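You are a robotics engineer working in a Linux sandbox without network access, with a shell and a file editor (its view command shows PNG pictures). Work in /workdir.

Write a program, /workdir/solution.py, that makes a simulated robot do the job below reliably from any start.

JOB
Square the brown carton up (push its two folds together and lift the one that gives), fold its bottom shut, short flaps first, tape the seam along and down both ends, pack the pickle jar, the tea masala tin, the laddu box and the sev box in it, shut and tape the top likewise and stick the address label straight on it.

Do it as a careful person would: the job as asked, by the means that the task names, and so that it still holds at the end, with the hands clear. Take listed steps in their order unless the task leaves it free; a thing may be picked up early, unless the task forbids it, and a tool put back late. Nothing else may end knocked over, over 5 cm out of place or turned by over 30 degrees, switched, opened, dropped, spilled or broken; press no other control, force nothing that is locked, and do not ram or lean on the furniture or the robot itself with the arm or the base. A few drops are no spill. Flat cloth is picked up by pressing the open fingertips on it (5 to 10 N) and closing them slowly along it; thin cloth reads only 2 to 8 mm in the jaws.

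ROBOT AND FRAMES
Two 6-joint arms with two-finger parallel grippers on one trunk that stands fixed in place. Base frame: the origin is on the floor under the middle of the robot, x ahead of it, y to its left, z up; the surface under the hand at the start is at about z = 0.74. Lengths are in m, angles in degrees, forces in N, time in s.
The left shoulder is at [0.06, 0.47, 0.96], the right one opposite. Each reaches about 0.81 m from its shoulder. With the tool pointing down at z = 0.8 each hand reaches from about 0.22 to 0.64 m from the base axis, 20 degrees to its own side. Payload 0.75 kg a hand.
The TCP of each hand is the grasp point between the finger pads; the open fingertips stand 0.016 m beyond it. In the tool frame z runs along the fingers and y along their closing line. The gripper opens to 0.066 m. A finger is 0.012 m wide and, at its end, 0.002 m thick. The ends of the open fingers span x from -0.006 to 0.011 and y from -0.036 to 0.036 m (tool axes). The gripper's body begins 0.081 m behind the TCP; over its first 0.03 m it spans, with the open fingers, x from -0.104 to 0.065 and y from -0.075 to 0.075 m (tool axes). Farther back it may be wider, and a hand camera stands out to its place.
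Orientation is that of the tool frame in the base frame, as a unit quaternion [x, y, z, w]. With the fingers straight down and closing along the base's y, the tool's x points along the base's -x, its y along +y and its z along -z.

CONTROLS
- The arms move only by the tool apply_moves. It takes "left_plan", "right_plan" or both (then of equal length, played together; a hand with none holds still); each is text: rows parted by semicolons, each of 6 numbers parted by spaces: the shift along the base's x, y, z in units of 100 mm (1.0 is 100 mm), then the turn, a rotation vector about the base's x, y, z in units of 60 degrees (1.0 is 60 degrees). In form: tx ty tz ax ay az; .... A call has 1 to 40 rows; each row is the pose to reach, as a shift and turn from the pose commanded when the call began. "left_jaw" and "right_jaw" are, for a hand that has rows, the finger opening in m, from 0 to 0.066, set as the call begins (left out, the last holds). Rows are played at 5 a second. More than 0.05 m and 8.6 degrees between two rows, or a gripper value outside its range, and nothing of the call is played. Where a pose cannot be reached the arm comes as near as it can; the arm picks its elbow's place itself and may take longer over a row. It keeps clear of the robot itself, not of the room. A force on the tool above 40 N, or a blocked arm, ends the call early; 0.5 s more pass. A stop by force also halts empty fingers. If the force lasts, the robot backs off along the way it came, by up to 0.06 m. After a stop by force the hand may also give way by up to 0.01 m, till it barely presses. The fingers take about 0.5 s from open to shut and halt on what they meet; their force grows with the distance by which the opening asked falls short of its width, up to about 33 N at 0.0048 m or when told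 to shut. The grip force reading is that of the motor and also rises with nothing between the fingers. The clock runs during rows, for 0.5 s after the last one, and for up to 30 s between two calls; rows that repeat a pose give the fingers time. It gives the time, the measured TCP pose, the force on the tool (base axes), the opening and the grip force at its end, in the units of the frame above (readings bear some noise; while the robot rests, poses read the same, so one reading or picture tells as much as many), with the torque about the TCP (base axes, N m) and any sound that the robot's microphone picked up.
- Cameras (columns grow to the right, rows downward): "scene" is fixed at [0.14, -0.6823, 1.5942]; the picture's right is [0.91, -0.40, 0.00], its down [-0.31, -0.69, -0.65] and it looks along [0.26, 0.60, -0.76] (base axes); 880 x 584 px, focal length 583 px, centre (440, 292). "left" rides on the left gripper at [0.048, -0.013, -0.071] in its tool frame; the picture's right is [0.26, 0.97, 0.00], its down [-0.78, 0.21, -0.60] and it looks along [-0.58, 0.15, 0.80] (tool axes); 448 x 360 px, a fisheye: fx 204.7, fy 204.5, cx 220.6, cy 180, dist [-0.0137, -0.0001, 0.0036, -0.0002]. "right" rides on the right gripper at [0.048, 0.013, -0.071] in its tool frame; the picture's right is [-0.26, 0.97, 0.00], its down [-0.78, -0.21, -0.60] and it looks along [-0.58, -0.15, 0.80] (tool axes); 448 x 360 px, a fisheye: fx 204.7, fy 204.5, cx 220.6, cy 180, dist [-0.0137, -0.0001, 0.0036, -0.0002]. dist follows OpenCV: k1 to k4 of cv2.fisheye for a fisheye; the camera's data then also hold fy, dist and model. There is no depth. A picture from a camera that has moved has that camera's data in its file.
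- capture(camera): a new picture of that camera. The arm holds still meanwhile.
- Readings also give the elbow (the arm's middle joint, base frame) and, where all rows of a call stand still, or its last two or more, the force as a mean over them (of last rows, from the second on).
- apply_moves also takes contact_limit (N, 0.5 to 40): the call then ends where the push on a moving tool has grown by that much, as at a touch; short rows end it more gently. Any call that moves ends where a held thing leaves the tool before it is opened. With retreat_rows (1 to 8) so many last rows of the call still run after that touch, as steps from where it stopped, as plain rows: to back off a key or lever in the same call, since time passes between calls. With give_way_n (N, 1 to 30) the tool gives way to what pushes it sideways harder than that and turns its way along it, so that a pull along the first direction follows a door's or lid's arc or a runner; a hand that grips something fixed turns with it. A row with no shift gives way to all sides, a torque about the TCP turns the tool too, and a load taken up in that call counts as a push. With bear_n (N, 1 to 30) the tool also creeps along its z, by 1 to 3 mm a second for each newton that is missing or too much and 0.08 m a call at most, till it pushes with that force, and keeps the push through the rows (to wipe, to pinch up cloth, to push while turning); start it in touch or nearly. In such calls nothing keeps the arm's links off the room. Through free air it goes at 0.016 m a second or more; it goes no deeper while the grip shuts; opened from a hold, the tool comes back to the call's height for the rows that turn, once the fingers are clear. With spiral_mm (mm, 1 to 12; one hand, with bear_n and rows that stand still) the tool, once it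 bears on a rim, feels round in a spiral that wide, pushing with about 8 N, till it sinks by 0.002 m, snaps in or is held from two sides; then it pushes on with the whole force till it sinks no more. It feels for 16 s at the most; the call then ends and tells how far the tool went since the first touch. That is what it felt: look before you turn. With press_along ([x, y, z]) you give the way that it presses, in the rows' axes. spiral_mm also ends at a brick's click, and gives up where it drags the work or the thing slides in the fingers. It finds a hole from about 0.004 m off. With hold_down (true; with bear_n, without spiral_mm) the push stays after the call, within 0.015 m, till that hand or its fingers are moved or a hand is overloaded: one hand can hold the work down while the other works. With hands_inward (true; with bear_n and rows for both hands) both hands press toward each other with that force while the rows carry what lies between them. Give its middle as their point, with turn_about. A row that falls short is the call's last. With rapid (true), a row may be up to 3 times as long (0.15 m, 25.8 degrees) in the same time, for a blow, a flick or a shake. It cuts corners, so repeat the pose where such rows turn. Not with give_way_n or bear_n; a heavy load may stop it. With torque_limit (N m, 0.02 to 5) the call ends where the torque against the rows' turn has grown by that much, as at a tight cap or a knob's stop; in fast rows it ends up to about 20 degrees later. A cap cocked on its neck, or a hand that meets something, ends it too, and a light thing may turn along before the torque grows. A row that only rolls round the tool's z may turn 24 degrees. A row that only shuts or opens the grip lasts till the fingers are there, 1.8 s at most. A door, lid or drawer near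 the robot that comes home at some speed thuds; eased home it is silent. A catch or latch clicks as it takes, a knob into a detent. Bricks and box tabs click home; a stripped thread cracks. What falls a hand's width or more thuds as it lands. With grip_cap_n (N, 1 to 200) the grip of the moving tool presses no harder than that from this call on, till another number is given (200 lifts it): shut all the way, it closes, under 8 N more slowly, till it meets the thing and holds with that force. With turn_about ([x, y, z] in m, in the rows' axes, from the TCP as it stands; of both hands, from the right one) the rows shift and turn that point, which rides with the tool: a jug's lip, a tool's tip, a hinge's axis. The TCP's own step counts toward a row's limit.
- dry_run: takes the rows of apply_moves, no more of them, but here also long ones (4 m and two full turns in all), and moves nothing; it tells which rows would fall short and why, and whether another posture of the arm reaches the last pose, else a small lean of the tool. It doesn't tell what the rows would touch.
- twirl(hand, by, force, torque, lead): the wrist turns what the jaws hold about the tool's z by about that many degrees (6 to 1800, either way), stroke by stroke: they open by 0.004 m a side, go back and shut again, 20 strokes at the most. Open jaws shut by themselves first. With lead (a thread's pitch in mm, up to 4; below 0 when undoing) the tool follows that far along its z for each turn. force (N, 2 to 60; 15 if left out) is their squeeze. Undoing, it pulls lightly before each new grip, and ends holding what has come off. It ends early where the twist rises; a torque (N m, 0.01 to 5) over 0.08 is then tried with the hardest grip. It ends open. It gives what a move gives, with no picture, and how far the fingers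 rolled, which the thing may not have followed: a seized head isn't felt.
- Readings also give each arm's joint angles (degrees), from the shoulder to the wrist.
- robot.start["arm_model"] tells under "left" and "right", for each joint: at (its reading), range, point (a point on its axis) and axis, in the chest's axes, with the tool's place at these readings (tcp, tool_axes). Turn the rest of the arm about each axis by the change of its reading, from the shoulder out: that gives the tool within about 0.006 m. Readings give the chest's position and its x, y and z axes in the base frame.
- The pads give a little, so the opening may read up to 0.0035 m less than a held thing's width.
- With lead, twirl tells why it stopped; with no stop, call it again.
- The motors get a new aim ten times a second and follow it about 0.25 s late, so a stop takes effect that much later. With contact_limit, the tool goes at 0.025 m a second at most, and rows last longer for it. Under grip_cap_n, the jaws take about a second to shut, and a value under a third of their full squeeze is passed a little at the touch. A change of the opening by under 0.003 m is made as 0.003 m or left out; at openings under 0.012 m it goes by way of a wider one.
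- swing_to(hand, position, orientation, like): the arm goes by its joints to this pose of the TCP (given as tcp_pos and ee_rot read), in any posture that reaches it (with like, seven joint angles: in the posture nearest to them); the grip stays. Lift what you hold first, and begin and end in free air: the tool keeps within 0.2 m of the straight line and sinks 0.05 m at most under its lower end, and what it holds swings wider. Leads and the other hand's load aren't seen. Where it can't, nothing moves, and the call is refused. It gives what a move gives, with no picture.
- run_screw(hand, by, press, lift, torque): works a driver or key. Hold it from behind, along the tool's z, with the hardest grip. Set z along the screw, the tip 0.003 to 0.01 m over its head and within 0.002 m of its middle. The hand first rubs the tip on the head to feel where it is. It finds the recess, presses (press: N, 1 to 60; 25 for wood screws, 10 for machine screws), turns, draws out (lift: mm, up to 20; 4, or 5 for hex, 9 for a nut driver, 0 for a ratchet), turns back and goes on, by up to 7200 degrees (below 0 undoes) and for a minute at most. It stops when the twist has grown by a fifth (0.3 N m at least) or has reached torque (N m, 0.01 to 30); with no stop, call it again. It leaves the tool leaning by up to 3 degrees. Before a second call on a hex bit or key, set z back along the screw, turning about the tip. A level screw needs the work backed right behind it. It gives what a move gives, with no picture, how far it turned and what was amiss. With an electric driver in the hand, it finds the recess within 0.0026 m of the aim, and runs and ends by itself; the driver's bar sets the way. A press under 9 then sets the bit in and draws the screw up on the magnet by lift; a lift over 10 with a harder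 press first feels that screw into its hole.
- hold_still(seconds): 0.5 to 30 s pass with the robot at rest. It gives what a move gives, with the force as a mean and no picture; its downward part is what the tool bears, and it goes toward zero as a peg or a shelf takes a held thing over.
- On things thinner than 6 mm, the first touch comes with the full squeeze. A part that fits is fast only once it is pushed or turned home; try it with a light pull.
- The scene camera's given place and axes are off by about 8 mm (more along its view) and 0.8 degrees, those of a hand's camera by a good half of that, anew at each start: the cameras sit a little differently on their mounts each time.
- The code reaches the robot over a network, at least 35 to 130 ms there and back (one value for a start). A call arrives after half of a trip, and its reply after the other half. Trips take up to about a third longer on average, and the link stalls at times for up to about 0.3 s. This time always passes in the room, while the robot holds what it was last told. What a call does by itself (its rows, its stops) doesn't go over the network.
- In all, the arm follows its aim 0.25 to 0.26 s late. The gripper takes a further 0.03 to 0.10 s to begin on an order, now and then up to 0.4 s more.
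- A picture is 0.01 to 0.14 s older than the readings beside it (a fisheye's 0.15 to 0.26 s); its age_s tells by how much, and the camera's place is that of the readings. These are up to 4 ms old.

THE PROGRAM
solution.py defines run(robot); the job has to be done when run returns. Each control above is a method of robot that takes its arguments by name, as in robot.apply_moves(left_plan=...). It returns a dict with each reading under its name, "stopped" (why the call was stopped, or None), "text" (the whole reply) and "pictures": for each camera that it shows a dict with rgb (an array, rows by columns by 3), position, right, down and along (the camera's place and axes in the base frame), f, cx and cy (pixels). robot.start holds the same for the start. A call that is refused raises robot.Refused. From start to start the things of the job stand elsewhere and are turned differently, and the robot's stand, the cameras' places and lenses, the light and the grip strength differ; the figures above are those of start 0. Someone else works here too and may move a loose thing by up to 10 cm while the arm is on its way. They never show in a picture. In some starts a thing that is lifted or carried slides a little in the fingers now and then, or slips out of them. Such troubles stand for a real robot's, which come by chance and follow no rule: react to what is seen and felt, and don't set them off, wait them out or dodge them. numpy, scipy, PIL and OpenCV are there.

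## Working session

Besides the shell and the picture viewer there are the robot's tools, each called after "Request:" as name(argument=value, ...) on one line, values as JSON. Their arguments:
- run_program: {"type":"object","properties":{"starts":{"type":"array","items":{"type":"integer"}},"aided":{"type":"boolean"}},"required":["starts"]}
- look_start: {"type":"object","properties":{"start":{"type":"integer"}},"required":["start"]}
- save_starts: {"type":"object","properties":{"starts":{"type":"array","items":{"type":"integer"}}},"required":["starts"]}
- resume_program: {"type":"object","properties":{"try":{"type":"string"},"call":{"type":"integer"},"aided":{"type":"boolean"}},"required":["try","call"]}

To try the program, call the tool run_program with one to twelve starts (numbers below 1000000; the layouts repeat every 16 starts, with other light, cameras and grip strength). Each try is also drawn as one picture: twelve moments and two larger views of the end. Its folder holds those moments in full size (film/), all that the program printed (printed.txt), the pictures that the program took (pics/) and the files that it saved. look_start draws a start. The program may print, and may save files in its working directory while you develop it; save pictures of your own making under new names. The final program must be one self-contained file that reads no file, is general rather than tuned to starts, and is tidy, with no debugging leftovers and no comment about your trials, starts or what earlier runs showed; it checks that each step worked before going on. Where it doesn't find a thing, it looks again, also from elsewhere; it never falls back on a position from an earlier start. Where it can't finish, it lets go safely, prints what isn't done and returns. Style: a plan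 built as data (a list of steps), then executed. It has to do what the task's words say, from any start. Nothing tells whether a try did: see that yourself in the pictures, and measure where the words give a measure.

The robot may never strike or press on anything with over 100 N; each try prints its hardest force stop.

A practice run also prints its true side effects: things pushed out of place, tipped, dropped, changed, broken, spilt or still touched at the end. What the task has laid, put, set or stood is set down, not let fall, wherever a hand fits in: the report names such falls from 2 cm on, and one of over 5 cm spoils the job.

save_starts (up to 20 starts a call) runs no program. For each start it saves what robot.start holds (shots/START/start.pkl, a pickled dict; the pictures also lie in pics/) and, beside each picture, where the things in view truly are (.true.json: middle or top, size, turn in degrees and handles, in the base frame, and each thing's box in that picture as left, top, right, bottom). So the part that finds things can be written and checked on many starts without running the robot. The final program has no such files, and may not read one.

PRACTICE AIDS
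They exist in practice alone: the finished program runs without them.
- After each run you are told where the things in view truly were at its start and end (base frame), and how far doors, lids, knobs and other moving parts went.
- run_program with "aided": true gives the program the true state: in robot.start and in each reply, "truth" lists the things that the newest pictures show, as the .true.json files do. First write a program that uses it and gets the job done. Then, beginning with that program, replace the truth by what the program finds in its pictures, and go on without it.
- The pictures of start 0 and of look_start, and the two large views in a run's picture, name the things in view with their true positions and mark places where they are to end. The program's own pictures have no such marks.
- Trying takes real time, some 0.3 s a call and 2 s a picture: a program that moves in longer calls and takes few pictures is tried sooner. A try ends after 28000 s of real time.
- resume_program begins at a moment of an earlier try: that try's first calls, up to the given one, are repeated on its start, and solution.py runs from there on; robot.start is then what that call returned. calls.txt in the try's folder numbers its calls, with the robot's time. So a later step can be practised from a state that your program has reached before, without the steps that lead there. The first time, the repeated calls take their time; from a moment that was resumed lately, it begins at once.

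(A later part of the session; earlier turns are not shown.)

```bash
cd /workdir; cat dev/lib1.py dev/e_14.py dev/e_15.py dev/e_16.py; cat dev/harness.py
```

```text
exec(open('/workdir/dev/e_7.py').read().split('def run')[0])
def clamp(B,hand,tail,lean,gap,at=(0,0),flip=1):
    """open fingertips on an end wall; tail: direction (box frame) in the wall toward the hand"""
    s=-SIDE[hand]*np.sign(B.R[1,0]*-1)  # +1: wall at +x
    n=s*X; z=-(cs(lean)[0]*n+cs(lean)[1]*tail); y=np.cross(n,tail)*flip
    T=tool(n*(0.109+gap)+vec(0,*at),z,y)
    low=-0.006 if T.R[:,0]@n>0 else 0.007
    return B@T.shifted(T.R@vec(-low,0,-0.016))
def pinch(B,hand,ang,end=-1,flip=1,y=0.0,deep=0.016):
    """pads on a short flap; ang: degrees of the hand's tail from the flap's own direction toward -y of the box"""
    s=-SIDE[hand]*np.sign(B.R[1,0]*-1)
    tail=end*Z*cs(ang)[0]-Y*cs(ang)[1]
    return B@tool(vec(s*0.107,y,end*(0.114-deep)),-tail,X*flip)
BOXC=np.array([(x,y,z) for x in (-.1,.1) for y in (-.074,.074) for z in (-.118,.118)])
import itertools
def attitudes(out,leans,sways,rolls):
    """tool axes pointing down, the tail leaning toward out and across it"""
    across=np.cross(Z,out)
    return [turn(out,-sw)@turn(across,le)@tool(vec(0,0,0),-Z,turn(Z,ro)@across).R for le in leans for sw in sways for ro in rolls]
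def fold_way(K,wall,end,R,stops,x=0.0):
    return [Pose(K.flap(wall,end,a)@vec(x,0.006-sink,r),R).ahead(-0.012) for a,r,sink in stops]
def best_pair(rig,ways,width,**kw):
    ranked={}
    for h,options in ways.items():
        sc=[(min(rig.room(h,w,width,**kw),0.03)-0.002*np.abs(ease(h,w)[0][:,[3,5]]).max()/90,i) for i,w in enumerate(options)]
        ranked[h]=[(s,i,rig.balls(h,ease(h,options[i])[0],width)) for s,i in sorted(sc,reverse=True)[:25]]
    s,i,j=max((min(a[0],b[0],apart(a[2],b[2]).min()-0.02)+0.1*(a[0]+b[0]),a[1],b[1]) for a in ranked['left'] for b in ranked['right'])
    LOG('pair',round(s,4),i,j)
    return {'left':i,'right':j}
def grasp(K,wall,end,ang,flip,x=0.0,deep=0.016):
    F=K.flap(wall,end)
    return F@tool(vec(x,0,FLAP-deep),-turn(Y,ang)@Z,Y*flip)
def carry(rig,K,E,walls,end,angs,xs,lift=0.015):
    B=K.pose
    def way(a):
        P=B.nudged(a*B.to(E)); low=(P@BOXC)[:,2].min()
        return P.shifted(Z*(TABLE-low+lift*min(1,8*a,8*(1-a))))
    opts=list(itertools.product(angs,(1,-1),xs)); ways={h:[[grasp(K.moved(way(a)),walls[h],end,*o) for a in np.linspace(0,1,5)] for o in opts] for h in HANDS}
    ok={h:[i for i,w in enumerate(ways[h]) if rig.room(h,[w[0].ahead(-0.04),w[0]],0.04,touch=['carton'])>0.004] for h in HANDS}
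    pick=best_pair(rig,{h:[ways[h][i] for i in ok[h]] for h in HANDS},0.0,ignore=['carton']); o={h:opts[ok[h][pick[h]]] for h in HANDS}; LOG(o)
    def hands(P,back=0): return {h:grasp(K.moved(P),walls[h],end,*o[h]).ahead(-back) for h in HANDS}
    rig.travel(**hands(B,0.045),jaws={'left':0.04,'right':0.04},rest=1)
    rig.move(**hands(B,0.02),speed=0.06); rig.move(**hands(B),speed=0.05,rest=1)
    rig.move(jaws={'left':0,'right':0},rest=4,free=False); LOG(rig.width('left'),rig.width('right'))
    W=[hands(way(a)) for a in np.linspace(0,1,17)[1:]]
    rig.move(**{h:[w[h] for w in W] for h in HANDS},speed=0.08,spin=25,free=False,rest=1)
    rig.move(jaws={'left':0.03,'right':0.03},rest=3)
    rig.move(**{h:p.shifted(Z*0.045) for h,p in hands(E).items()}); return TRUE_CARTON(rig,'carried',old=K.moved(E))
def fold(rig,K,walls,end,stops,hold,xs=(0,),leans=(5,15,25),look=True):
    rig.solids['carton']=[s for n,s in K.panels().items() if n not in [(w,end) for w in walls.values()]]
    opts={h:list(itertools.product(attitudes(K.wall(walls[h]).R[:,1],leans,(-30,-15,0,15,30),range(0,360,45)),xs)) for h in HANDS}
    ways={h:[fold_way(K,walls[h],end,R,stops,x) for R,x in opts[h]] for h in HANDS}
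    pick=best_pair(rig,ways,0.0,touch=['carton'])
    rig.solids['carton']=list(K.panels().values())
    W={h:ways[h][pick[h]] for h in HANDS}
    rig.travel(**{h:W[h][0] for h in HANDS},jaws={'left':0,'right':0})
    for k in range(2,len(stops),2):
        rig.move(**{h:W[h][k-1:k+1] for h in HANDS},speed=0.06,free=False,rest=1); TRUE_CARTON(rig,str(stops[k]),old=K)
    rig.state=rig.robot.hold_still(seconds=hold)
    rig.move(**{h:[W[h][-1].ahead(-0.05),W[h][-1].ahead(-0.09)] for h in HANDS},speed=0.1,rest=2)
    return TRUE_CARTON(rig,'rest',old=Carton(K.pose,90,{**K.flaps,**{(w,end):stops[-1][0]-45 for w in walls.values()}}))
exec(open('/workdir/dev/lib1.py').read())
import itertools
def run(robot):
    robot=Spy(robot); rig=Rig(robot); S=load_state(rig); B=S['B']; TRUE_WORLD(rig,1)
    rig.solids['carton']=list(Carton(B).panels().values())
    E=Pose((0.37,0.0,TABLE+0.118),np.column_stack([-Y,-X,-Z]))
    def way(a):
        P=B.nudged(a*B.to(E)); low=(P@BOXC)[:,2].min()
        return P.shifted(Z*(TABLE-low+0.02*min(1,8*a,8*(1-a))))
    P={}
    for h in HANDS:
        def score(o):
            g=[pinch(way(a),h,*o) for a in np.linspace(0,1,7)]
            return min(rig.room(h,[g[0].ahead(-0.04),g[0]],0.04,touch=['carton']),rig.room(h,g,0.0,ignore=['carton']))
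        P[h]=max(itertools.product((25,30,35,40,45),[-1],(1,-1),(-0.03,-0.015,0,0.015)),key=score); LOG(h,P[h],score(P[h]))
    def hands(B,back=0): return {h:pinch(B,h,*P[h]).ahead(-back) for h in HANDS}
    rig.travel(**hands(B,0.04),jaws={'left':0.04,'right':0.04},rest=1)
    rig.move(**hands(B,0.02),speed=0.05); rig.move(**hands(B),speed=0.05,rest=1)
    rig.move(jaws={'left':0,'right':0},rest=4,free=False); TRUE_CARTON(rig,'pinched'); LOG(rig.width('left'),rig.width('right'))
    save_state(robot,rig=rig,B=B)
    rig.move(**hands(B.shifted(Z*0.06)),speed=0.06,rest=3,free=False); TRUE_CARTON(rig,'lift'); LOG([rig.force(h) for h in HANDS])
    rig.move(**hands(B.shifted(Z*0.03)),speed=0.06,rest=3,free=False); LOG([rig.force(h) for h in HANDS])
    W=[hands(way(a)) for a in np.linspace(0,1,17)[2:]]
    rig.move(**{h:[w[h] for w in W[:7]] for h in HANDS},speed=0.08,spin=25,free=False); TRUE_CARTON(rig,'half')
    rig.move(**{h:[w[h] for w in W[7:]] for h in HANDS},speed=0.08,spin=25,free=False,rest=1); TRUE_CARTON(rig,'down')
    rig.move(jaws={'left':0.03,'right':0.03},rest=3)
    rig.move(**{h:p.shifted(Z*0.04-X*0.03) for h,p in hands(E).items()}); K=TRUE_CARTON(rig,'free')
    save_state(robot,rig=rig,K=K)
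exec(open('/workdir/dev/lib1.py').read())
def fold(rig,K,walls,end,stops,hold):
    rig.solids['carton']=[s for n,s in K.panels().items() if n not in [(w,end) for w in walls.values()]]
    Rs={h:attitudes(K.wall(walls[h]).R[:,1],(5,15,25),(-30,-15,0,15,30),range(0,360,45)) for h in HANDS}
    ways={h:[fold_way(K,walls[h],end,R,stops) for R in Rs[h]] for h in HANDS}
    pick=best_pair(rig,ways,0.0,touch=['carton'])
    rig.solids['carton']=list(K.panels().values())
    W={h:ways[h][pick[h]] for h in HANDS}
    rig.travel(**{h:W[h][0] for h in HANDS},jaws={'left':0,'right':0})
    for k in range(2,len(stops),2):
        rig.move(**{h:W[h][k-1:k+1] for h in HANDS},speed=0.06,free=False,rest=1); TRUE_CARTON(rig,str(stops[k]),old=K)
    rig.state=rig.robot.hold_still(seconds=hold)
    rig.move(**{h:[W[h][-1].ahead(-0.05),W[h][-1].ahead(-0.09)] for h in HANDS},speed=0.1,rest=2)
    return TRUE_CARTON(rig,'rest',old=K)
def run(robot):
    robot=Spy(robot); rig=Rig(robot); S=load_state(rig); K=S['K']
    K=fold(rig,K,{'left':'left','right':'right'},'bottom',[(-20,0.055,0),(0,0.055,0),(30,0.055,0),(60,0.048,0),(90,0.035,0),(105,0.032,0.001),(120,0.03,0.002),(128,0.029,0.003),(135,0.028,0.005)],4)
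    save_state(robot,rig=rig,K=K)
exec(open('/workdir/dev/lib1.py').read())
def run(robot):
    robot=Spy(robot); rig=Rig(robot); S=load_state(rig); K=S['K']
    E=Pose((0.39,-0.04,TABLE+0.118),turn(Z,-30)@turn(X,180))
    K=carry(rig,K,E,{'left':'left','right':'right'},'bottom',range(-60,61,15),(-0.03,0,0.03))
    save_state(robot,rig=rig,K=K)
    K=fold(rig,K,{'left':'left','right':'right'},'bottom',[(-20,0.055,0),(0,0.055,0),(30,0.055,0),(60,0.048,0),(90,0.035,0),(110,0.034,0.002),(126,0.034,0.005)],10,leans=(-5,5,15,25))
    save_state(robot,rig=rig,K=K)
    K=fold(rig,K,{'left':'back','right':'front'},'bottom',[(-20,0.055,0),(0,0.055,0),(15,0.055,0),(25,0.055,0),(40,0.055,0),(70,0.05,0),(90,0.045,0.005)],8,xs=(-0.04,-0.02,0,0.02,0.04))
    save_state(robot,rig=rig,K=K)


# ================= dev harness (not in the final program)
import pickle, json, time, traceback, os, sys
np.set_printoptions(precision=4, suppress=True, linewidth=200)


class Spy:
    def __init__(self, robot):
        self._r = robot
        self.start = robot.start
        self.Refused = robot.Refused
        self.n = globals().get('RESUME_CALL', 0)
        self.last = robot.start
        self.truth = {t['name']: t for t in robot.start.get('truth', [])}
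        self.f = open('log.pkl', 'wb')
        self.tag = ''

    def __getattr__(self, name):
        def call(**kw):
            self.n += 1
            r = getattr(self._r, name)(**kw)
            if 'time_s' in r and 'left_tcp_pos' in r:
                self.last = r
            for t in r.get('truth', []) or []:
                self.truth[t['name']] = t
            self.fresh = r.get('truth', []) or []
            rec = {k: v for k, v in r.items() if k != 'pictures'}
            pickle.dump(dict(n=self.n, name=name, kw=kw, reply=rec, tag=self.tag,
                             state={k: v for k, v in self.last.items() if k not in ('pictures', 'text', 'truth', 'arm_model')}), self.f)
            self.f.flush()
            if r.get('stopped'):
                LOG(f'  [{self.n}] stopped:', r['stopped'])
            extra = {k: v for k, v in r.items() if any(w in k for w in ('sound', 'heard', 'short', 'note'))}
            if extra:
                LOG(f'  [{self.n}]', extra)
            return r
        return call


_logf = None


def LOG(*a):
    global _logf
    if _logf is None:
        _logf = open('log.txt', 'w')
    print(*a, file=_logf, flush=True)


def save_state(robot, **things):
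    """Keeps what the program knows, for resume_program from this call."""
    def enc(o):
        if isinstance(o, Rig):
            return {k: v for k, v in o.__dict__.items() if k not in ('robot', 'state')}
        return o
    import copyreg
    sys.modules['solmod'] = _module()
    pickle.dump({k: _plain(enc(v)) for k, v in things.items()}, open(f'state_{robot.n}.pkl', 'wb'))
    LOG('== state saved at call', robot.n, robot.tag, 't', robot.last['time_s'])


def _module():
    import types
    return types.ModuleType('solmod')


def _plain(o):
    if isinstance(o, dict):
        return {k: _plain(v) for k, v in o.items()}
    if isinstance(o, (list, tuple)):
        return type(o)(_plain(v) for v in o)
    if hasattr(o, '__dict__') and type(o).__name__ in globals() and not isinstance(o, np.ndarray):
        return {'__cls__': type(o).__name__, **{k: _plain(v) for k, v in o.__dict__.items() if k not in ('robot', 'state', 'rig')}}
    return o


def _live(o):
    if isinstance(o, dict):
        d = {k: _live(v) for k, v in o.items() if k != '__cls__'}
        if '__cls__' in o:
            obj = object.__new__(globals()[o['__cls__']]); obj.__dict__.update(d); return obj
        return d
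    if isinstance(o, (list, tuple)):
        return type(o)(_live(v) for v in o)
    return o


def load_state(rig):
    d = _live(pickle.load(open(f'/workdir/runs/{RESUME_TRY}/state_{RESUME_CALL}.pkl', 'rb')))
    rig.__dict__.update(d.pop('rig'))
    return d


def mount_of(rig, h):
    return Pose(vec(0.048, -0.013 * SIDE[h], -0.071), np.column_stack([vec(0.26 * SIDE[h], 0.97, 0), vec(-0.78, 0.21 * SIDE[h], -0.6), vec(-0.58, 0.15 * SIDE[h], 0.8)]))


def look_pose(h, target, along, closing, dist, up=0.25):
    R = tool(vec(0, 0, 0), along, closing).R
    M = mount_of(None, h)
    return Pose(target - R @ (dist * unit(M.R @ vec(0, -up, 1)) + M.p), R)


_oldview = Rig.view


def _view(self, camera):
    v = _oldview(self, camera)
    os.makedirs('v', exist_ok=True)
    pickle.dump(_plain(v), open(f'v/{self.robot.n:04d}_{camera}.pkl', 'wb'))
    return v


Rig.view = _view


def TR(robot, *words):
    out = []
    for n, t in robot.truth.items():
        if not words or any(w in n for w in words):
            out.append(n.replace('brown carton', 'C') + ':' + (str(t['now']) if 'now' in t else str(t.get('centre', t.get('top'))) + f"/{t.get('yaw')}/{t.get('tilt', '')}"))
    LOG('   truth', '; '.join(out))


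def box_from_truth(T):
    """Box frame (x left->right wall, z to top flaps, front wall at +y) and squareness from a truth list."""
    T = {t['name'].replace('brown carton', '').strip(): t for t in T if 'brown carton' in t['name']}
    th0 = T['left wall']['now'] if 'left wall' in T else 180 - T['back wall']['now'] if 'back wall' in T else 90.
    def pts(th):
        c, s = np.cos(np.radians(th)), np.sin(np.radians(th))
        W = {'front': vec(-0.07 * c, 0.07 * s + 0.002, 0), 'back': vec(0.07 * c, -0.07 * s - 0.002, 0),
             'left': vec(-0.105 - 0.002 * s, -0.002 * c, 0), 'right': vec(0.105 + 0.002 * s, 0.002 * c, 0)}
        out = []
        for n, t in T.items():
            w = n.split()
            if n == '': out.append((W['front'], t['centre']))
            elif w[-1] == 'wall': out.append((W[w[0]], t['centre']))
            elif w[-1] == 'flap': out.append((W[w[0]] + Z * (0.048 if w[0] in ('front', 'back') else 0.044) * (1 if w[1] == 'top' else -1), t['pivot']))
        return np.array([o[0] for o in out]), np.array([o[1] for o in out])
    a, b = pts(th0)
    if len(a) < 3: return None, th0, {}
    R = Rotation.align_vectors(b - b.mean(0), a - a.mean(0))[0].as_matrix()
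    return Pose(b.mean(0) - R @ a.mean(0), R), th0, {''.join(x[0] for x in n.split()[:2]).replace('ba', 'k'): t['now'] for n, t in T.items() if 'flap' in n}


def BOX(rig, tag='', cams=('scene',)):
    T = {}
    for cam in cams:
        rig.view(cam)
        T.update({t['name']: t for t in rig.robot.fresh})
    B, th, flaps = box_from_truth(list(T.values()))
    if B is not None:
        LOG(f'  BOX {tag} [{rig.robot.n}] p', B.p.round(4), 'x', round(heading(B.R[:, 0]), 1), round(np.degrees(np.arcsin(B.R[2, 0])), 1), 'z up', round(np.degrees(np.arccos(np.clip(B.R[2, 2], -1, 1))), 1), 'th', th, flaps)
    return B, th, flaps


def TRUE_CARTON(rig, tag='', cams=('scene',), old=None):
    T = {}
    for cam in cams:
        rig.view(cam)
        T.update({t['name']: t for t in rig.robot.fresh})
    B, th, _ = box_from_truth(list(T.values()))
    flaps = dict(old.flaps) if old else {}
    flaps.update({tuple(n.split()[2:4]): t['now'] for n, t in T.items() if 'flap' in n})
    K = Carton(B, th, flaps) if not (old and globals().get('FAKE')) else old
    LOG(f'  K {tag} [{rig.robot.n}]', B.p.round(3), 'x', round(heading(B.R[:, 0]), 1), round(np.degrees(np.arcsin(B.R[2, 0])), 1), 'zup', round(np.degrees(np.arccos(np.clip(B.R[2, 2], -1, 1))), 1), 'th', th,
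        ' '.join(e + ':' + ','.join(str(round(K.flaps[w, e])) + ('' if f'brown carton {w} {e} flap' in T else '?') for w in WALLS) for e in ENDS))
    rig.solids['carton'] = list(K.panels().values())
    return K


def TRUE_WORLD(rig, start):
    T = {}
    for s in (start % 16, start % 16 + 16):
        for c in ('scene', 'left', 'right'):
            for t in json.load(open(f'/workdir/shots/{s}/pics/000_{c}.true.json'))['things']: T.setdefault(t['name'], t)
    if start % 16 == 1: T['red tape gun'] = dict(centre=[0.446, -0.28, 0.769], yaw=-7)
    for n in ('pickle jar', 'tea masala tin', 'laddu box', 'sev box', 'yellow tray'):
        t = T[n]; rig.solids[n] = [Solid(Pose(t['centre'], turn(Z, t['yaw'])), np.array(t['size']) / 2, 'jar' in n or 'tin' in n)]
    t = T['address label']; rig.solids['feeder'] = [Solid(Pose((*t['centre'][:2], 0.778), turn(Z, t['yaw'])), (0.055, 0.09, 0.038))]
    t = T['red tape gun']; G = flat_pose(*t['centre'][:2], t['yaw'], 0.769) @ Pose((0.139, -0.055, 0))
    rig.solids['gun'] = [Solid(G @ Pose((-0.107, 0.06, 0)), (0.052, 0.052, 0.029), True), Solid(G @ Pose((-0.23, 0.038, 0)), (0.062, 0.012, 0.018)), Solid(G @ Pose((-0.06, 0.01, 0)), (0.075, 0.025, 0.029))]
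    rig.solids['leaflet'] = [Solid(Pose((0.61, 0, TABLE), turn(Y, 30)) @ Pose((0.1, 0, 0.15)), (0.1, 0.25, 0.17))]
    return T, G
```

```bash
cd /workdir; cat src/d_edges.py src/e_flat.py dev/e_5.py dev/e_6.py dev/gunlib.py dev/e_7.py dev/e_9.py dev/e_10.py dev/show.py
```

```text
# ---------------------------------------------------------------- edges in pictures

def sample(image, pixels):
    return ndimage.map_coordinates(image, [pixels[..., 1], pixels[..., 0]], order=1, mode="nearest")


def inside_picture(view, pixels, margin=3):
    height, width = view.rgb.shape[:2]
    return ((pixels >= margin) & (pixels <= vec(width - 1 - margin, height - 1 - margin))).all(-1)


def dark_areas(view, level=70):
    """Where the fingers, the arms and the rim of the lens hide the scene."""
    dark = (cv2.GaussianBlur(view.rgb, (0, 0), 1.0)[..., 0] < level).astype(np.uint8)
    dark = cv2.morphologyEx(dark, cv2.MORPH_OPEN, np.ones((7, 7), np.uint8))
    return cv2.dilate(dark, np.ones((7, 7), np.uint8)).astype(np.float32)


def spread(segments, pitch=0.008, trim=0.004):
    """Points along segments (start, end, inward direction), each with its tangent and inward direction."""
    rows = []
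    for a, b, inward in segments:
        length = np.linalg.norm(b - a)
        for t in np.linspace(trim, length - trim, max(2, int(length / pitch))):
            rows.append([a + (b - a) * t / length, (b - a) / length, inward])
    return np.array(rows)


def trace(view, image, marks, reach, hidden=None, line=False):
    """Looks across each mark for a fall of the image from its inner to its outer side, or for a thin valley.

    Returns the pixel found, the normal there and the strength of the find (0 where it is hidden)."""
    at = view.project(marks[:, 0])
    tangent = view.project(marks[:, 0] + 0.001 * marks[:, 1]) - at
    tangent /= np.linalg.norm(tangent, axis=1, keepdims=True) + 1e-9
    normal = tangent[:, ::-1] * vec(1, -1)
    inward = view.project(marks[:, 0] + 0.001 * marks[:, 2]) - at
    normal *= np.where((normal * inward).sum(1) > 0, -1.0, 1.0)[:, None]
    steps = np.arange(-reach - 4, reach + 4.01, 0.5)
    across = at[:, None] + steps[None, :, None] * normal[:, None]
    profile = np.mean([sample(image, across + k * tangent[:, None]) for k in (-2, -1, 0, 1, 2)], axis=0)
    if line:
        response = ndimage.gaussian_filter1d(profile, 3.0, order=2, axis=1) * 30
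    else:
        response = -ndimage.gaussian_filter1d(profile, 2.0, order=1, axis=1) * 6
    weighted = response * (np.abs(steps) <= reach) * (1 - 0.4 * (steps / reach) ** 2)
    best = np.clip(weighted.argmax(1), 1, len(steps) - 2)
    low, mid, high = (response[np.arange(len(best)), best + k] for k in (-1, 0, 1))
    offset = steps[best] + 0.5 * np.clip(0.5 * (low - high) / np.minimum(low - 2 * mid + high, -1e-9), -1, 1)
    found = at + offset[:, None] * normal
    seen = inside_picture(view, found) & (mid >= low) & (mid >= high)
    if hidden is not None:
        seen &= (sample(hidden, found) < 0.1) & (sample(hidden, at) < 0.1)
    return found, normal, np.where(seen, mid, 0.0)


# ---------------------------------------------------------------- the flat carton and the calibration on it

LENGTH, WIDTH, HEIGHT, FLAP, BOARD = 0.21, 0.14, 0.096, 0.07, 0.004


def card_colour(view):
    """1 where the picture has the colour of brown card, else 0."""
    r, g, b = np.moveaxis(cv2.GaussianBlur(view.rgb, (0, 0), 1.0).astype(np.float32), 2, 0)
    total = r + g + b + 30
    return (((r - g) / total > 0.03) & ((g - b) / total > 0.025) & ((g - b) / total < 0.15)).astype(np.float32)


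def from_above(view, image, z, centre, half, pitch):
    """The image laid on a level, rows along x and columns along y; 0 outside the picture."""
    xs, ys = (centre[i] + np.arange(-half[i], half[i] + 1e-9, pitch) for i in (0, 1))
    points = np.stack(np.broadcast_arrays(xs[:, None], ys[None, :], z), -1)
    pixels = view.project(points).astype(np.float32)
    return cv2.remap(image, pixels[..., 0], pixels[..., 1], cv2.INTER_LINEAR), points


def flat_marks():
    """The outline and the creases of the flat carton's upper layer; x runs along it from the short wall."""
    def at(u, v):
        return vec(u, v, min(0.0125, 0.0076 + (u + 0.175) / 28))
    edges = [(at(-0.1746, -0.044), at(-0.1746, 0.044), X), (at(0.175, -0.044), at(0.175, 0.044), -X)]
    lines = []
    for s in (-1, 1):
        edges += [(at(-0.172, s * 0.1145), at(-0.038, s * 0.1145), -s * Y),
                  (at(-0.032, s * 0.118), at(0.172, s * 0.118), -s * Y),
                  (at(-0.172, s * 0.05), at(-0.172, s * 0.114), X),
                  (at(0.1717, s * 0.05), at(0.1717, s * 0.118), -X)]
        lines += [(at(-0.172, s * 0.0439), at(-0.038, s * 0.0439), Y),
                  (at(-0.032, s * 0.0478), at(0.172, s * 0.0478), Y),
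                  (at(-0.035, s * 0.05), at(-0.035, s * 0.112), X)]
    return spread(edges), spread(lines)


def placed(marks, pose):
    return np.stack([pose @ marks[:, 0], marks[:, 1] @ pose.R.T, marks[:, 2] @ pose.R.T], 1)


def search_flat(view):
    """The flat carton's rough pose by its colour and size, and how well they match (1 at best)."""
    pitch = 0.006
    evidence = (2 * card_colour(view) - 1) * (1 - dark_areas(view))
    plan, points = from_above(view, evidence, TABLE + 0.01, (0.42, 0.0), (0.45, 0.55), pitch)
    grid = np.stack(np.meshgrid(*[np.arange(-40, 41) * pitch] * 2, indexing="ij"), -1)
    best = (-1.0, None)
    for yaw in range(-140, -39, 4):
        outside = (np.abs(grid @ turn(Z, yaw)[:2, :2]) - (0.175, 0.117)).max(-1)
        template = (outside < 0).astype(np.float32) - ((outside > 0) & (outside < 0.025))
        score = cv2.filter2D(plan, -1, template / np.abs(template).sum(), borderType=cv2.BORDER_CONSTANT)
        i, j = np.unravel_index(score.argmax(), score.shape)
        if score[i, j] > best[0]:
            best = (score[i, j], flat_pose(*points[i, j, :2], yaw))
    return best[1], best[0]


def resect_flat(view, carton):
    """The camera's pose in the flat carton's frame and that pose's covariance, or None."""
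    edges, lines = (placed(marks, carton) for marks in flat_marks())
    rgb, hidden, first = view.rgb.astype(np.float32), dark_areas(view), view.pose
    chroma = 500 * (rgb[..., 0] - rgb[..., 1]) / (rgb.sum(2) + 30)
    for reach in (18, 12, 7, 4, 3, 2.5):
        if reach > 3:
            finds = [(edges, *trace(view, chroma, edges, reach, hidden), 12)]
        else:
            finds = [(edges, *trace(view, rgb[..., 0] - 0.5 * rgb[..., 2], edges, reach, hidden), 12),
                     (lines, *trace(view, rgb.mean(2), lines, reach, hidden, line=True), 3)]
        marks, found, normal = (np.concatenate([f[k][f[3] > f[4]] for f in finds]) for k in range(3))

        def misfit(six):
            gaps = ((view.project(marks[:, 0], first.nudged(six)) - found) * normal).sum(1)
            return np.r_[gaps, six * np.repeat([12, 3], 3) * reach]
        fit = least_squares(misfit, first.to(view.pose), loss="cauchy", f_scale=reach / 6, x_scale=0.01)
        view.pose = first.nudged(fit.x)
    seen, view.pose = view.pose, first
    if (np.abs(fit.fun[:-6]) < 0.7).sum() < 110:
        return None
    axes = np.kron(np.eye(2), carton.R)
    return carton.inv() @ seen, axes.T @ np.linalg.inv(fit.jac.T @ fit.jac) @ axes * 0.25


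def solve_errors(sightings, carton):
    """The errors of both arms and the carton's pose that explain the sightings, and each one's misfit."""
    floor = np.diag([0.0004 ** 2] * 3 + [0.0012 ** 2] * 3)
    weights = [np.linalg.inv(np.linalg.cholesky(s["covariance"] + floor)) for s in sightings]

    def unpack(x):
        errors = {hand: ArmErrors(hand, x[12 * i:12 * i + 12] * ArmErrors.SPREAD) for i, hand in enumerate(HANDS)}
        return errors, carton.nudged(vec(x[24], x[25], 0, 0, 0, 5 * x[26]) * 0.05)

    def misfit(x):
        errors, pose = unpack(x)
        return np.concatenate([w @ s["camera"].to(pose.inv() @ errors[s["hand"]].true_camera(s["read"], s["joints"]))
                               for w, s in zip(weights, sightings)] + [x])
    fit = least_squares(misfit, np.zeros(27), loss="soft_l1", f_scale=2.0, max_nfev=25)
    return *unpack(fit.x), np.linalg.norm(fit.fun[:-27].reshape(-1, 6), axis=1)


def sight_flat(view, hand):
    rough, score = search_flat(view)
    result = resect_flat(view, rough) if score > 0.35 else None
    if result is None:
        return None
    return dict(hand=hand, read=view.read, joints=view.joints, camera=result[0], covariance=result[1], rough=rough)


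def survey_poses(hand, target, mount, count):
    """Tool poses that look at a target from many sides and so tell most about the arm's errors."""
    gaze = mount.R @ unit(vec(0, -0.3, 1))
    toward = heading(target - shoulder(hand))
    choices = []
    for lean, swing, roll, distance in np.array(np.meshgrid(
            (10, 30, 50), range(-120, 121, 40), range(-120, 121, 30), (0.22, 0.3))).reshape(4, -1).T:
        R = turn(Z, toward + swing) @ turn(Y, 90 - lean) @ turn(X, roll - swing) @ TOOL_AXES
        pose = Pose(target - R @ (distance * gaze + mount.p), R)
        q, spare = joints_for(hand, pose)
        body = pose @ HAND_CORNERS
        if (spare > 0.02 and abs(q[3]) < 80 and abs(q[5]) < 125 and 25 < q[4] < 105 and (R @ gaze)[2] < -0.7
                and body[:, 2].min() > 0.87 and (body[:, 0] - 0.5 * (body[:, 2] - TABLE)).max() < 0.48
                and body[:, 0].min() > 0.17):
            effect = np.c_[jacobian(hand, q, pose @ mount.p), np.kron(np.eye(2), R)] * ArmErrors.SPREAD
            choices.append((pose, q, effect / np.repeat([0.0015, 0.003], 3)[:, None]))
    known, chosen = np.eye(12), []
    for _ in range(count):
        choice = choices.pop(int(np.argmax([np.linalg.slogdet(known + c[2].T @ c[2])[1] for c in choices])))
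        known += choice[2].T @ choice[2]
        chosen.append(choice)
    return [c[0] for c in sorted(chosen, key=lambda c: c[1][5] + 0.5 * c[1][3])]


def parked(hand):
    return tool(vec(0.33, 0.43 * SIDE[hand], 1.02), -Z, Y)


def calibrate(rig):
    """Looks at the flat carton from many sides with both hands and sets the arms' errors. Returns its pose."""
    sightings, carton = [], None
    mounts = {hand: rig.read(hand).inv() @ View(rig.robot.start["pictures"][hand]).pose for hand in HANDS}
    rig.move(left=parked("left"), right=tool(vec(0.33, -0.08, 1.02), -Z, Y), speed=0.2, by_joints=True, rest=1)
    carton, score = search_flat(rig.view("right"))
    for hand in ("right", "left"):
        for pose in survey_poses(hand, carton.p, mounts[hand], 7):
            rig.move(**{hand: pose}, speed=0.2, spin=40, by_joints=True, rest=2)
            sighting = sight_flat(rig.view(hand), hand)
            if sighting:
                sightings.append(sighting)
        rig.move(**{hand: parked(hand)}, speed=0.2, spin=40, by_joints=True)
    rig.errors, carton, misfits = solve_errors(sightings, carton)
    LOG('calibrated', carton.p, heading(carton.R[:, 0]), misfits.round(1), [rig.errors[h].values for h in HANDS])
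    return carton
exec(open('/workdir/dev/gunlib.py').read())
def run(robot):
    robot=Spy(robot); rig=Rig(robot); S=load_state(rig); C=S['C']
    G=flat_pose(0.446,-0.28,-7,0.769)@Pose((0.139,-0.055,0))
    H=G@tool(vec(-0.188,0.038,-0.006),turn(Y,-30)@-Z,-Y)
    Gh=H.inv()@G
    def gun(): rig.view('right'); return gun_truth(robot,rig,Gh)
    LOG(joints_for('right',H))
    rig.move(right=H.ahead(-0.12),by_joints=True,speed=0.2,spin=40,jaws={'right':0.05})
    rig.move(right=H.ahead(-0.04),rest=1); rig.move(right=H,speed=0.05,rest=1); gun()
    rig.move(jaws={'right':0},rest=5,free=False); gun()
    rig.move(right=H.shifted(Z*0.03),speed=0.04,rest=2); gun()
    rig.move(right=H.shifted(Z*0.15),speed=0.08,rest=2); h,d=gun()
    e=Gh.R.T@d; Gh=Gh@Pose((-0.188,0.038,0),turn(Y,-np.degrees(np.arctan2(e[2],e[0]))))@Pose((0.188,-0.038,0))
    Gh=Gh.shifted(h-Gh@vec(-0.233,0.038,0)); gun()
    def at(p,lean,trav=-X):
        x=-Z*np.cos(np.radians(lean))-trav*np.sin(np.radians(lean)); z=np.cross(Z,trav)
        return Pose(p,np.column_stack([x,np.cross(z,x),z]))@Gh.inv()
    P=vec(0.46,-0.08,0.83)
    LOG(joints_for('right',at(P,0)))
    rig.move(right=rig.goal('right').shifted(Z*0.1))
    rig.move(right=at(P,0),by_joints=True,speed=0.1,spin=25,rest=2); gun(); rig.view('scene')
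    save_state(robot,rig=rig,C=C,G=G,Gh=Gh)
    rig.move(right=at(P+Z*0.03,40),speed=0.1,spin=25,rest=2); gun()
    rig.move(right=at(P+Z*0.06,75),speed=0.1,spin=25,rest=2); gun(); rig.view('scene')
    rig.move(right=at(P,0),speed=0.1,spin=25,rest=2); gun()
exec(open('/workdir/dev/gunlib.py').read())
def run(robot):
    robot=Spy(robot); rig=Rig(robot); S=load_state(rig); C=S['C']; Gh=S['Gh']
    TV=turn(Z,172)@X
    def at(p,lean,trav=TV):
        x=-Z*np.cos(np.radians(lean))-trav*np.sin(np.radians(lean)); z=np.cross(Z,trav)
        return Pose(p,np.column_stack([x,np.cross(z,x),z]))@Gh.inv()
    def show(tag):
        rig.view('scene'); LOG(tag, robot.n, 'roller',(rig.pose('right')@Gh).p); gun_truth(robot,rig,Gh)
    z0=0.7645
    for a,y,z0 in ((40,0.09,0.762),(62,-0.06,0.7645)):
        TV=turn(Z,172 if a<50 else 150)@X
        P=vec(0.48,y,z0)
        rig.move(right=at(P+Z*0.04,a,TV),speed=0.1,spin=25,rest=2)
        rig.move(right=at(P-Z*0.02,a,TV),speed=0.03,rest=3,free=False); show('press')
        rig.move(right=at(P-Z*0.025+TV*0.05,a,TV),speed=0.02,rest=2,free=False); show('go')
        rig.move(right=at(P-Z*0.025+TV*0.12,a,TV),speed=0.03,rest=2,free=False); show('go')
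        rig.move(right=at(P+Z*0.04+TV*0.12,a,TV),speed=0.03,rest=2,free=False); show('lift')
    LOG(robot.last['text'][-200:])
def gun_truth(robot,rig,Gh):
    t=robot.truth['red tape gun']; T=rig.pose('right')
    h=T.inv()@np.array(t['handles'][0]); c=T.inv()@np.array(t['centre']); d=c-h
    e=Gh.R.T@d
    LOG('  gun: handle err',((Gh.inv()@h-vec(-0.233,0.038,0))*1000).round(0),'yaw',round(heading(e)-10.3,1),'pitch',np.degrees(np.arctan2(e[2],e[0])).round(1),'w',rig.width('right'),'F',rig.force('right'),rig.state['right_torque'])
    return h,d
def tip_pose(C,u,z,lean,offset,v=0.0,sway=0.0):
    """closing along u; lean>0 puts the hand toward +u; the tip point at `offset` along +u of the tool is at (u,z)."""
    R=C.R@turn(X,sway)@turn(Y,lean); T=tool(C@vec(u,v,z),R@-Z,R@-X)
    return T.shifted(T.R@vec(0,offset,-0.016))
def cs(a): return np.cos(np.radians(a)),np.sin(np.radians(a))
def run(robot):
    robot=Spy(robot); rig=Rig(robot); S=load_state(rig); C=S['C']
    def tips(w=0.033): LOG('   tips',((C.inv()@(rig.pose('left')@vec(0,-0.002,0.016)))*1000).round(1),((C.inv()@(rig.pose('right')@vec(0,-w,0.016)))*1000).round(1))
    C=C@Pose((0.0045,0,0)); bias=np.zeros(2)
    def left(du,z): return tip_pose(C,-0.175+du,0.0036+z+bias[0],-30,0.002)
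    def hook(th,sq,lift):
        c,s=cs(th); F=vec(0.21+0.14*c,0.14*s); F=F-sq*unit(F)
        return tip_pose(C,-0.175+F[0],0.004+F[1]+lift+bias[1],6,0.033)
    def tip(h): return C.inv()@(rig.pose(h)@vec(0,-0.002 if h=='left' else -0.033,0.016))
    rig.move(left=left(-0.015,0.07),right=hook(2,-0.015,0.07),by_joints=True,jaws={'left':0,'right':0.066})
    for k in range(4):
        rig.move(left=left(-0.02,0.008),right=hook(2,-0.02,0.008),speed=0.06,rest=1)
        rig.move(left=left(-0.01,0.002),right=hook(2,-0.01,0.002),speed=0.03,rest=1)
        rig.move(left=left(-0.002,0.0),right=hook(2,-0.002,0),speed=0.03,rest=1,free=False); tips()
        e=vec(tip('left')[2]-0.0036,tip('right')[2]-0.009)
        if np.abs(e).max()<0.001: break
        bias-=0.8*e
    BOX(rig,'touch')
    save_state(robot,rig=rig,C=C,bias=bias)
    for part in (((2,0.004,0.002,0.004),(4,0.008,0.008,0.008),(6,0.012,0.008,0.01)),((12,0.013,0.003,0.011),),((25,0.013,0.002,0.011),),((45,0.009,0.001,0.007),(60,0.006,0,0.005),(75,0.004,0,0.004))):
        rig.move(left=[left(p[3],0.0) for p in part],right=[hook(*p[:3]) for p in part],speed=0.03,rest=1,free=False); tips(); B,th,_=BOX(rig)
    if th<30: return
    rig.move(right=[hook(65,0.003,0),hook(52,0,0),hook(48,-0.01,0.015)],speed=0.05,rest=1); B,th,_=BOX(rig,'rest')
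    save_state(robot,rig=rig,C=C)
    A0=(C.inv()@B.p)[0]-0.105-0.07*cs(th)[0]; Lu=A0+0.065*cs(th)[0]-0.004*cs(th)[1]
    def pair(t,sq):
        c,s=cs(t); L=vec(Lu,0.004+0.065*s+0.004*c); A=Lu-0.065*c+0.004*s
        K=vec(A+0.21+0.14*c+0.004*(1+c)/s,0.008+0.14*s); O=K-0.035*0.707/s*vec(c,s); d=unit(K-L)
        L=L+sq*vec(1,0); O=O-sq*d
        return tip_pose(C,*L,-np.interp(t,[55,110],[45,62]),0.002),tip_pose(C,*O,45,0.0175)
    def go(part,**k):
        P=[pair(*x) for x in part]; return rig.move(left=[p[0] for p in P],right=[p[1] for p in P],**k)
    go([(th,-0.02)],jaws={'right':0.035},speed=0.08,rest=1)
    for goal in (100,106,112):
        go([(th,0.002)]+[(t,0.004) for t in np.linspace(th+3,goal,6)],speed=0.04,rest=2,free=False); tips(0.0175); BOX(rig,f'push {goal}')
        go([(goal-11,0.002),(goal-22,0),(goal-22,-0.012)],speed=0.04,rest=2); B,th,_=BOX(rig,'rest')
    save_state(robot,rig=rig,C=C,B=B)
exec(open('/workdir/dev/e_7.py').read().split('def run')[0])
def run(robot):
    robot=Spy(robot); rig=Rig(robot); S=load_state(rig); C=S['C']; bias=S['bias']
    def tips(w=0.033): LOG('   tips',((C.inv()@(rig.pose('left')@vec(0,-0.002,0.016)))*1000).round(1),((C.inv()@(rig.pose('right')@vec(0,-w,0.016)))*1000).round(1))
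    def left(du,z): return tip_pose(C,-0.175+du,0.0036+z+bias[0],-30,0.002)
    def hook(th,sq,lift):
        c,s=cs(th); F=vec(0.21+0.14*c,0.14*s); F=F-sq*unit(F)
        return tip_pose(C,-0.175+F[0],0.004+F[1]+lift+bias[1],np.interp(th,[25,90],[6,30]),0.033)
    part=((2,0.004,0.002,0.004),(4,0.008,0.008,0.008),(6,0.012,0.008,0.01),(12,0.013,0.003,0.011),(25,0.009,0.002,0.008))
    rig.move(left=[left(p[3],0.0) for p in part],right=[hook(*p[:3]) for p in part],speed=0.03,rest=1,free=False); tips(); B,th,_=BOX(rig)
    part=((40,0.005,0,0.004),(55,0.003,-0.001,0.002),(68,0.002,-0.003,0.001),(78,0.002,-0.006,0.001))
    rig.move(left=[left(p[3],0.0) for p in part],right=[hook(*p[:3]) for p in part],speed=0.04,rest=1,free=False); tips(); B,th,_=BOX(rig)
    save_state(robot,rig=rig,C=C,bias=bias)
    rig.move(left=[left(-0.02,0.03),left(-0.11,0.13)],speed=0.1); B,th,_=BOX(rig,'left off')
    for goal in (100,120,128):
        rig.move(right=[hook(t,0,-0.006) for t in np.linspace(th+3,goal,4)],speed=0.04,rest=2,free=False); tips(); B,th,_=BOX(rig,f'push {goal}')
    rig.move(right=[hook(t,0,0) for t in (120,110,100,90)],speed=0.04,rest=2,free=False); tips(); BOX(rig,'back')
    rig.move(right=[hook(82,0,0.003),hook(78,0,0.04)],speed=0.04,rest=2); B,th,_=BOX(rig,'rest')
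    rig.state=robot.hold_still(seconds=10); B,th,_=BOX(rig,'wait')
    save_state(robot,rig=rig,C=C,B=B)
exec(open('/workdir/dev/lib1.py').read())
def run(robot):
    robot=Spy(robot); rig=Rig(robot); S=load_state(rig); C=S['C']; B=S['B']; th=78.5
    def top(B,th,t,sink):
        A=B@vec(-0.07*cs(th)[0],0.07*cs(th)[1],0)
        p=A+B.R@vec(0.07+(0.14+0.004-sink)*cs(t)[0],-(0.14+0.004-sink)*cs(t)[1],0)
        return tool(p,-Z-0.45*B.R[:,0],B.R[:,2]*-1).ahead(-0.016)
    rig.move(left=parked('left'),jaws={'right':0},by_joints=True,speed=0.2)
    for goal,hold in ((134,0),(134,6),(142,0),(150,0)):
        rig.move(right=top(B,th,th,-0.03),by_joints=True,speed=0.15,rest=1)
        rig.move(right=top(B,th,th,-0.008),speed=0.05,rest=1)
        rig.move(right=top(B,th,th,0.004),speed=0.03,rest=1,free=False); BOX(rig,'on')
        rig.move(right=[top(B,th,t,0.004) for t in np.linspace(th,goal,8)],speed=0.06,rest=1+5*hold,free=False); BOX(rig,f'push {goal}')
        rig.move(right=[top(B,th,t,0.0) for t in np.linspace(goal,115,4)]+[top(B,th,110,-0.04)],speed=0.06,rest=1); B,th,_=BOX(rig,'rest')
        save_state(robot,rig=rig,C=C,B=B,th=th)
# usage: show.py [run] [first] [last] [cols] [scale] ; contact sheet of the program's pictures
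from util import *
import argparse
p=argparse.ArgumentParser(); p.add_argument('-r',default=None); p.add_argument('-a',type=int,default=0); p.add_argument('-b',type=int,default=99999)
p.add_argument('-c',type=int,default=4); p.add_argument('-s',type=float,default=1.0); p.add_argument('-k',default=''); p.add_argument('-crop',default=None); p.add_argument('-n',default=None); p.add_argument('-o',default='a')
a=p.parse_args()
run=lastrun() if a.r is None else sorted(glob.glob('/workdir/runs/'+a.r+'*'))[0]
ims=[]
for f in sorted(glob.glob(run+'/v/*.pkl')):
    name=os.path.basename(f)[:-4]; n=int(name[:4])
    if a.a<=n<=a.b and a.k in name and (a.n is None or n in map(int,a.n.split(','))):
        im=pickle.load(open(f,'rb'))['rgb']
        if 'scene' in name:
            if a.crop: x0,y0,x1,y1=map(int,a.crop.split(',')); im=im[y0:y1,x0:x1]
            k=min(448/im.shape[1],360/im.shape[0])*a.s
        else: k=a.s
        im=cv2.resize(im,None,fx=k,fy=k,interpolation=cv2.INTER_CUBIC if k>1 else cv2.INTER_AREA)
        cv2.putText(im,name,(3,12),0,0.45,(255,255,0),1); ims.append(im)
sheet(ims,a.c,f'/workdir/tmp/{a.o}.png'); print(run,len(ims))
```

View /workdir/start0/pics/000_scene.png

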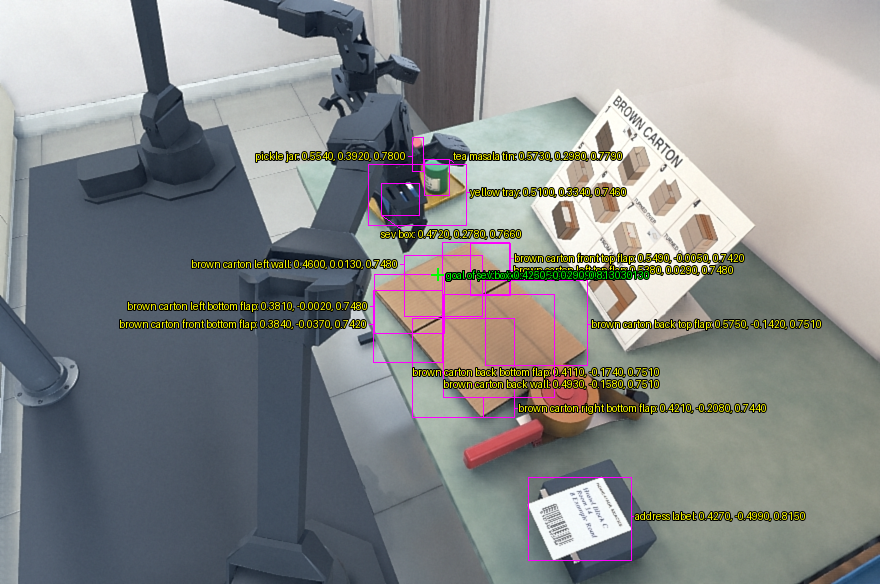

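```bash
cd /workdir; cat runs/038_start1/log.txt | cut -c1-170; cd dev; python3 show.py -r 038 -a 108 -k scene -c 3 -s 1.0; cat util.py | head -50; cat fake.py
```

```text
pair 0.0333 31 18
{'left': (30, 1, -0.03), 'right': (15, -1, 0)}
   mv 96 ('l', [0, 0, -1, 0, 0, 0], [-3, 3, -1]) ('r', [0, 0, -3, -1, 0, 1], [1, 2, 1])
   mv 97 ('l', [1, 0, 3, 0, 0, 0], [6, -6, 2]) ('r', [-1, -1, 2, 0, 0, 0], [0, 1, 2])
   mv 98 ('l', [-1, 1, 1, 0, 0, 0], [5, -6, 0]) ('r', [0, 0, 0, 0, 0, 0], [0, 0, 2])
   mv 99 ('l', [-1, 0, 0, 0, 0, 0], [2, -3, 0]) ('r', [0, 0, -2, 0, 0, 0], [1, 3, 9])
0.0024 0.0026
   mv 100 ('l', [1, 0, 2, 1, -1, 0], [1, 1, 12]) ('r', [2, -1, 0, 0, 2, 0], [-7, -5, 1])
   mv 101 ('l', [0, 1, -4, 1, -1, 0], [1, -1, 2]) ('r', [1, -1, 0, 0, 2, 0], [-1, 0, 0])
   mv 102 ('l', [-1, 0, 0, 2, 0, 0], [0, 0, -2]) ('r', [3, -1, 0, 0, 1, 0], [-5, -4, -2])
  K carried [103] [ 0.391 -0.043  0.859] x -30.0 -0.0 zup 180.0 th 88.8 bottom:0,0,1,-1 top:1,0?,0,0
== state saved at call 103  t 176.7
pair 0.0082 146 134
   mv 104 ('l', [1, 1, -1, 3, 1, 0], [1, -6, -1]) ('r', [-4, 2, -7, -2, 2, 1], [3, 0, 1])
   mv 105 ('l', [-4, 0, -1, 0, 1, 0], [-5, 9, 1]) ('r', [8, -5, 7, 0, -1, -1], [10, 2, 2])
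  K (30, 0.055, 0) [106] [ 0.395 -0.048  0.859] x -30.0 0.0 zup 180.0 th 86.3 bottom:0,0,24,22 top:2,0?,0,0
   mv 107 ('l', [2, -2, 12, -1, -1, 0], [1, -4, 13]) ('r', [-2, 2, 15, 1, -1, 0], [1, 1, 12])
  K (90, 0.035, 0) [108] [ 0.396 -0.048  0.859] x -29.9 0.0 zup 180.0 th 86.4 bottom:-2,-3,71,72 top:1,0?,0,0
   mv 109 ('l', [2, 0, 5, -1, -1, 0], [2, -2, 6]) ('r', [-4, 2, 8, 1, 0, 0], [0, 3, 4])
  K (126, 0.034, 0.005) [110] [ 0.396 -0.047  0.859] x -30.0 0.0 zup 180.0 th 87.3 bottom:-1,-1,127,118 top:1,0?,0,0
   mv 112 ('l', [-2, -2, 1, 0, 0, 0], [2, -2, 0]) ('r', [3, -2, 8, 0, -1, 0], [-1, 0, -3])
  K rest [113] [ 0.385 -0.045  0.859] x -30.3 -0.0 zup 179.9 th 87.3 bottom:-1,-1,76,73 top:1?,0?,0,0
== state saved at call 113  t 203.0
pair 0.0125 550 501
   mv 114 ('l', [2, 1, -1, 2, 0, 1], [0, 0, 1]) ('r', [-2, 1, 1, -2, 1, 1], [0, 0, 2])
   mv 115 ('l', [6, 4, -2, 0, 0, 1], [-2, 8, 0]) ('r', [2, -3, -2, 0, 0, 0], [-4, -6, -1])
  K (15, 0.055, 0) [116] [ 0.401 -0.052  0.859] x -16.6 0.0 zup 180.0 th 88.8 bottom:7,6,76,73 top:1,1,0,0?
   mv 117 ('l', [25, 23, 6, 1, -2, 3], [-4, 32, 11]) ('r', [7, -15, 0, -2, 0, -1], [-14, -31, 9])
  K (40, 0.055, 0) [118] [ 0.414 -0.047  0.859] x -15.0 0.0 zup 180.0 th 89.8 bottom:11,10,76,73 top:-3,5,0,0?
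  [119] stopped: stopped in row 3 (right hand): the force on the tool passed its limit at 45 N (the readings are from after the stop); the commanded pose is now the measu
  K (90, 0.045, 0.005) [120] [ 0.418 -0.046  0.859] x -14.9 -0.0 zup 180.0 th 90.1 bottom:7,10,76,73 top:-2,6,0,0?
   mv 122 ('l', [0, -2, 2, 0, 0, 0], [-1, -1, -2]) ('r', [0, 2, 13, 1, -1, 0], [0, 0, -2])
  K rest [123] [ 0.399 -0.04   0.859] x -1.3 -0.0 zup 180.0 th 89.6 bottom:1,1,76,73 top:1,0,0,0?
== state saved at call 123  t 228.1
/workdir/runs/038_start1 7
import sys,json,pickle,glob,os
sys.path.insert(0,'/workdir/src')
import numpy as np, cv2
from PIL import Image
np.set_printoptions(precision=4,suppress=True,linewidth=200)
def load_src(files=None):
    g={}
    for f in sorted(glob.glob('/workdir/src/[a-z]_*.py')):
        if files and os.path.basename(f)[0] not in files: continue
        exec(compile(open(f).read(),f,'exec'),g)
    g={k:v for k,v in g.items() if not k.startswith('__')}
    return g
def loadpic(path):
    d=json.load(open(path[:-4]+'.json')); d['rgb']=np.array(Image.open(path).convert('RGB')); return d
def truth(start):
    T={}
    for c in ['scene','left','right']:
        for t in json.load(open(f'/workdir/shots/{start}/pics/000_{c}.true.json'))['things']: T[t['name']]=t
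    return T
def sheet(ims,cols,path,scale=1.0):
    ims=[np.array(Image.open(i).convert('RGB')) if isinstance(i,str) else i for i in ims]
    ims=[cv2.resize(i,None,fx=scale,fy=scale,interpolation=cv2.INTER_CUBIC if scale>1 else cv2.INTER_AREA) if scale!=1 else i for i in ims]
    h=max(i.shape[0] for i in ims); w=max(i.shape[1] for i in ims)
    rows=(len(ims)+cols-1)//cols
    W=np.zeros((rows*h,cols*w,3),np.uint8)
    for k,i in enumerate(ims):
        if i.ndim==2: i=np.dstack([i]*3)
        W[k//cols*h:k//cols*h+i.shape[0],k%cols*w:k%cols*w+i.shape[1]]=i
    Image.fromarray(W).save(path)
def draw(view,segs,s=2,col=(0,255,0),im=None,pose=None):
    if im is None: im=cv2.resize(view.rgb,None,fx=s,fy=s,interpolation=cv2.INTER_CUBIC)
    for a,b in segs:
        P=np.linspace(a,b,12); q=(view.project(P,pose)+0.5)*s-0.5
        cv2.polylines(im,[np.round(np.clip(q,-1e4,1e4)*16).astype(np.int32)],False,col,1,cv2.LINE_AA,4)
    return im
def lastrun(k=1): return sorted(glob.glob('/workdir/runs/*'),key=lambda p:(int(os.path.basename(p).split('_')[0]),os.path.getmtime(p)))[-k]
def live(o,G):
    if isinstance(o,dict):
        d={k:live(v,G) for k,v in o.items() if k!='__cls__'}
        if '__cls__' in o:
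            obj=object.__new__(G[o['__cls__']]); obj.__dict__.update(d); return obj
        return d
    if isinstance(o,(list,tuple)): return type(o)(live(v,G) for v in o)
    return o
def views(run,G):
    return {os.path.basename(f)[:-4]:live(pickle.load(open(f,'rb')),G) for f in sorted(glob.glob(run+'/v/*.pkl'))}
# runs solution.py against an ideal kinematic robot (no contacts, blank pictures), to catch path errors before a real try
import sys,os,pickle,glob,numpy as np
from scipy.spatial.transform import Rotation
g={'__name__':'sol','FAKE':True}; os.makedirs('/workdir/tmp/fake',exist_ok=True); os.chdir('/workdir/tmp/fake')
exec(compile(open('/workdir/solution.py').read(),'solution.py','exec'),g)
def readlog(run):
    out=[];f=open(run+'/log.pkl','rb')
    while True:
        try: out.append(pickle.load(f))
        except EOFError: return out
class Fake:
    class Refused(Exception): pass
    def __init__(s):
        st=g['RESUME_TRY'].split('start')[1] if 'RESUME_TRY' in g else '0'
        s.start=pickle.load(open(f'/workdir/shots/{int(st)%16}/start.pkl','rb')); s.pics=s.start['pictures']; s.truth=[]
        if 'RESUME_TRY' in g:
            L=[r for r in readlog('/workdir/runs/'+g['RESUME_TRY']) if r['n']<=g['RESUME_CALL']]
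            s.start={**s.start,**L[-1]['state']}
            T={t['name']:t for r in L for t in r['reply'].get('truth',[]) or []}; s.truth=list(T.values()); s.start['truth']=s.truth
        s.st={k:v for k,v in s.start.items() if k!='pictures'}; s.st['stopped']=None; s.st['text']=''; s.rows=0
    def apply_moves(s,**k):
        for h in ('left','right'):
            if h+'_jaw' in k: s.st[h+'_width']=k[h+'_jaw']
            if h+'_plan' not in k: continue
            rows=np.array([r.split() for r in k[h+'_plan'].split(';')],float)/np.repeat([10,3/np.pi],3)
            P=g['Pose'](s.st[h+'_tcp_pos'],Rotation.from_quat(s.st[h+'_ee_rot']).as_matrix()); q=np.delete(s.st[h+'_joint angles'],2)
            P=getattr(s,h,P)
            for r in rows: Q=P.nudged(r); q=g['joints_for'](h,Q)[0]
            setattr(s,h,Q); s.st[h+'_tcp_pos']=list(Q.p); s.st[h+'_ee_rot']=list(Rotation.from_matrix(Q.R).as_quat()); s.st[h+'_joint angles']=list(np.insert(q,2,0))
        s.st['time_s']+=len(rows)/5+0.5
        return dict(s.st)
    def capture(s,camera): return dict(pictures={camera:s.pics[camera]},truth=s.truth)
    def hold_still(s,seconds): return dict(s.st)
f=Fake(); t0=f.st['time_s']; g['run'](f); print('fake ok, sim s',round(f.st['time_s']-t0))
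```

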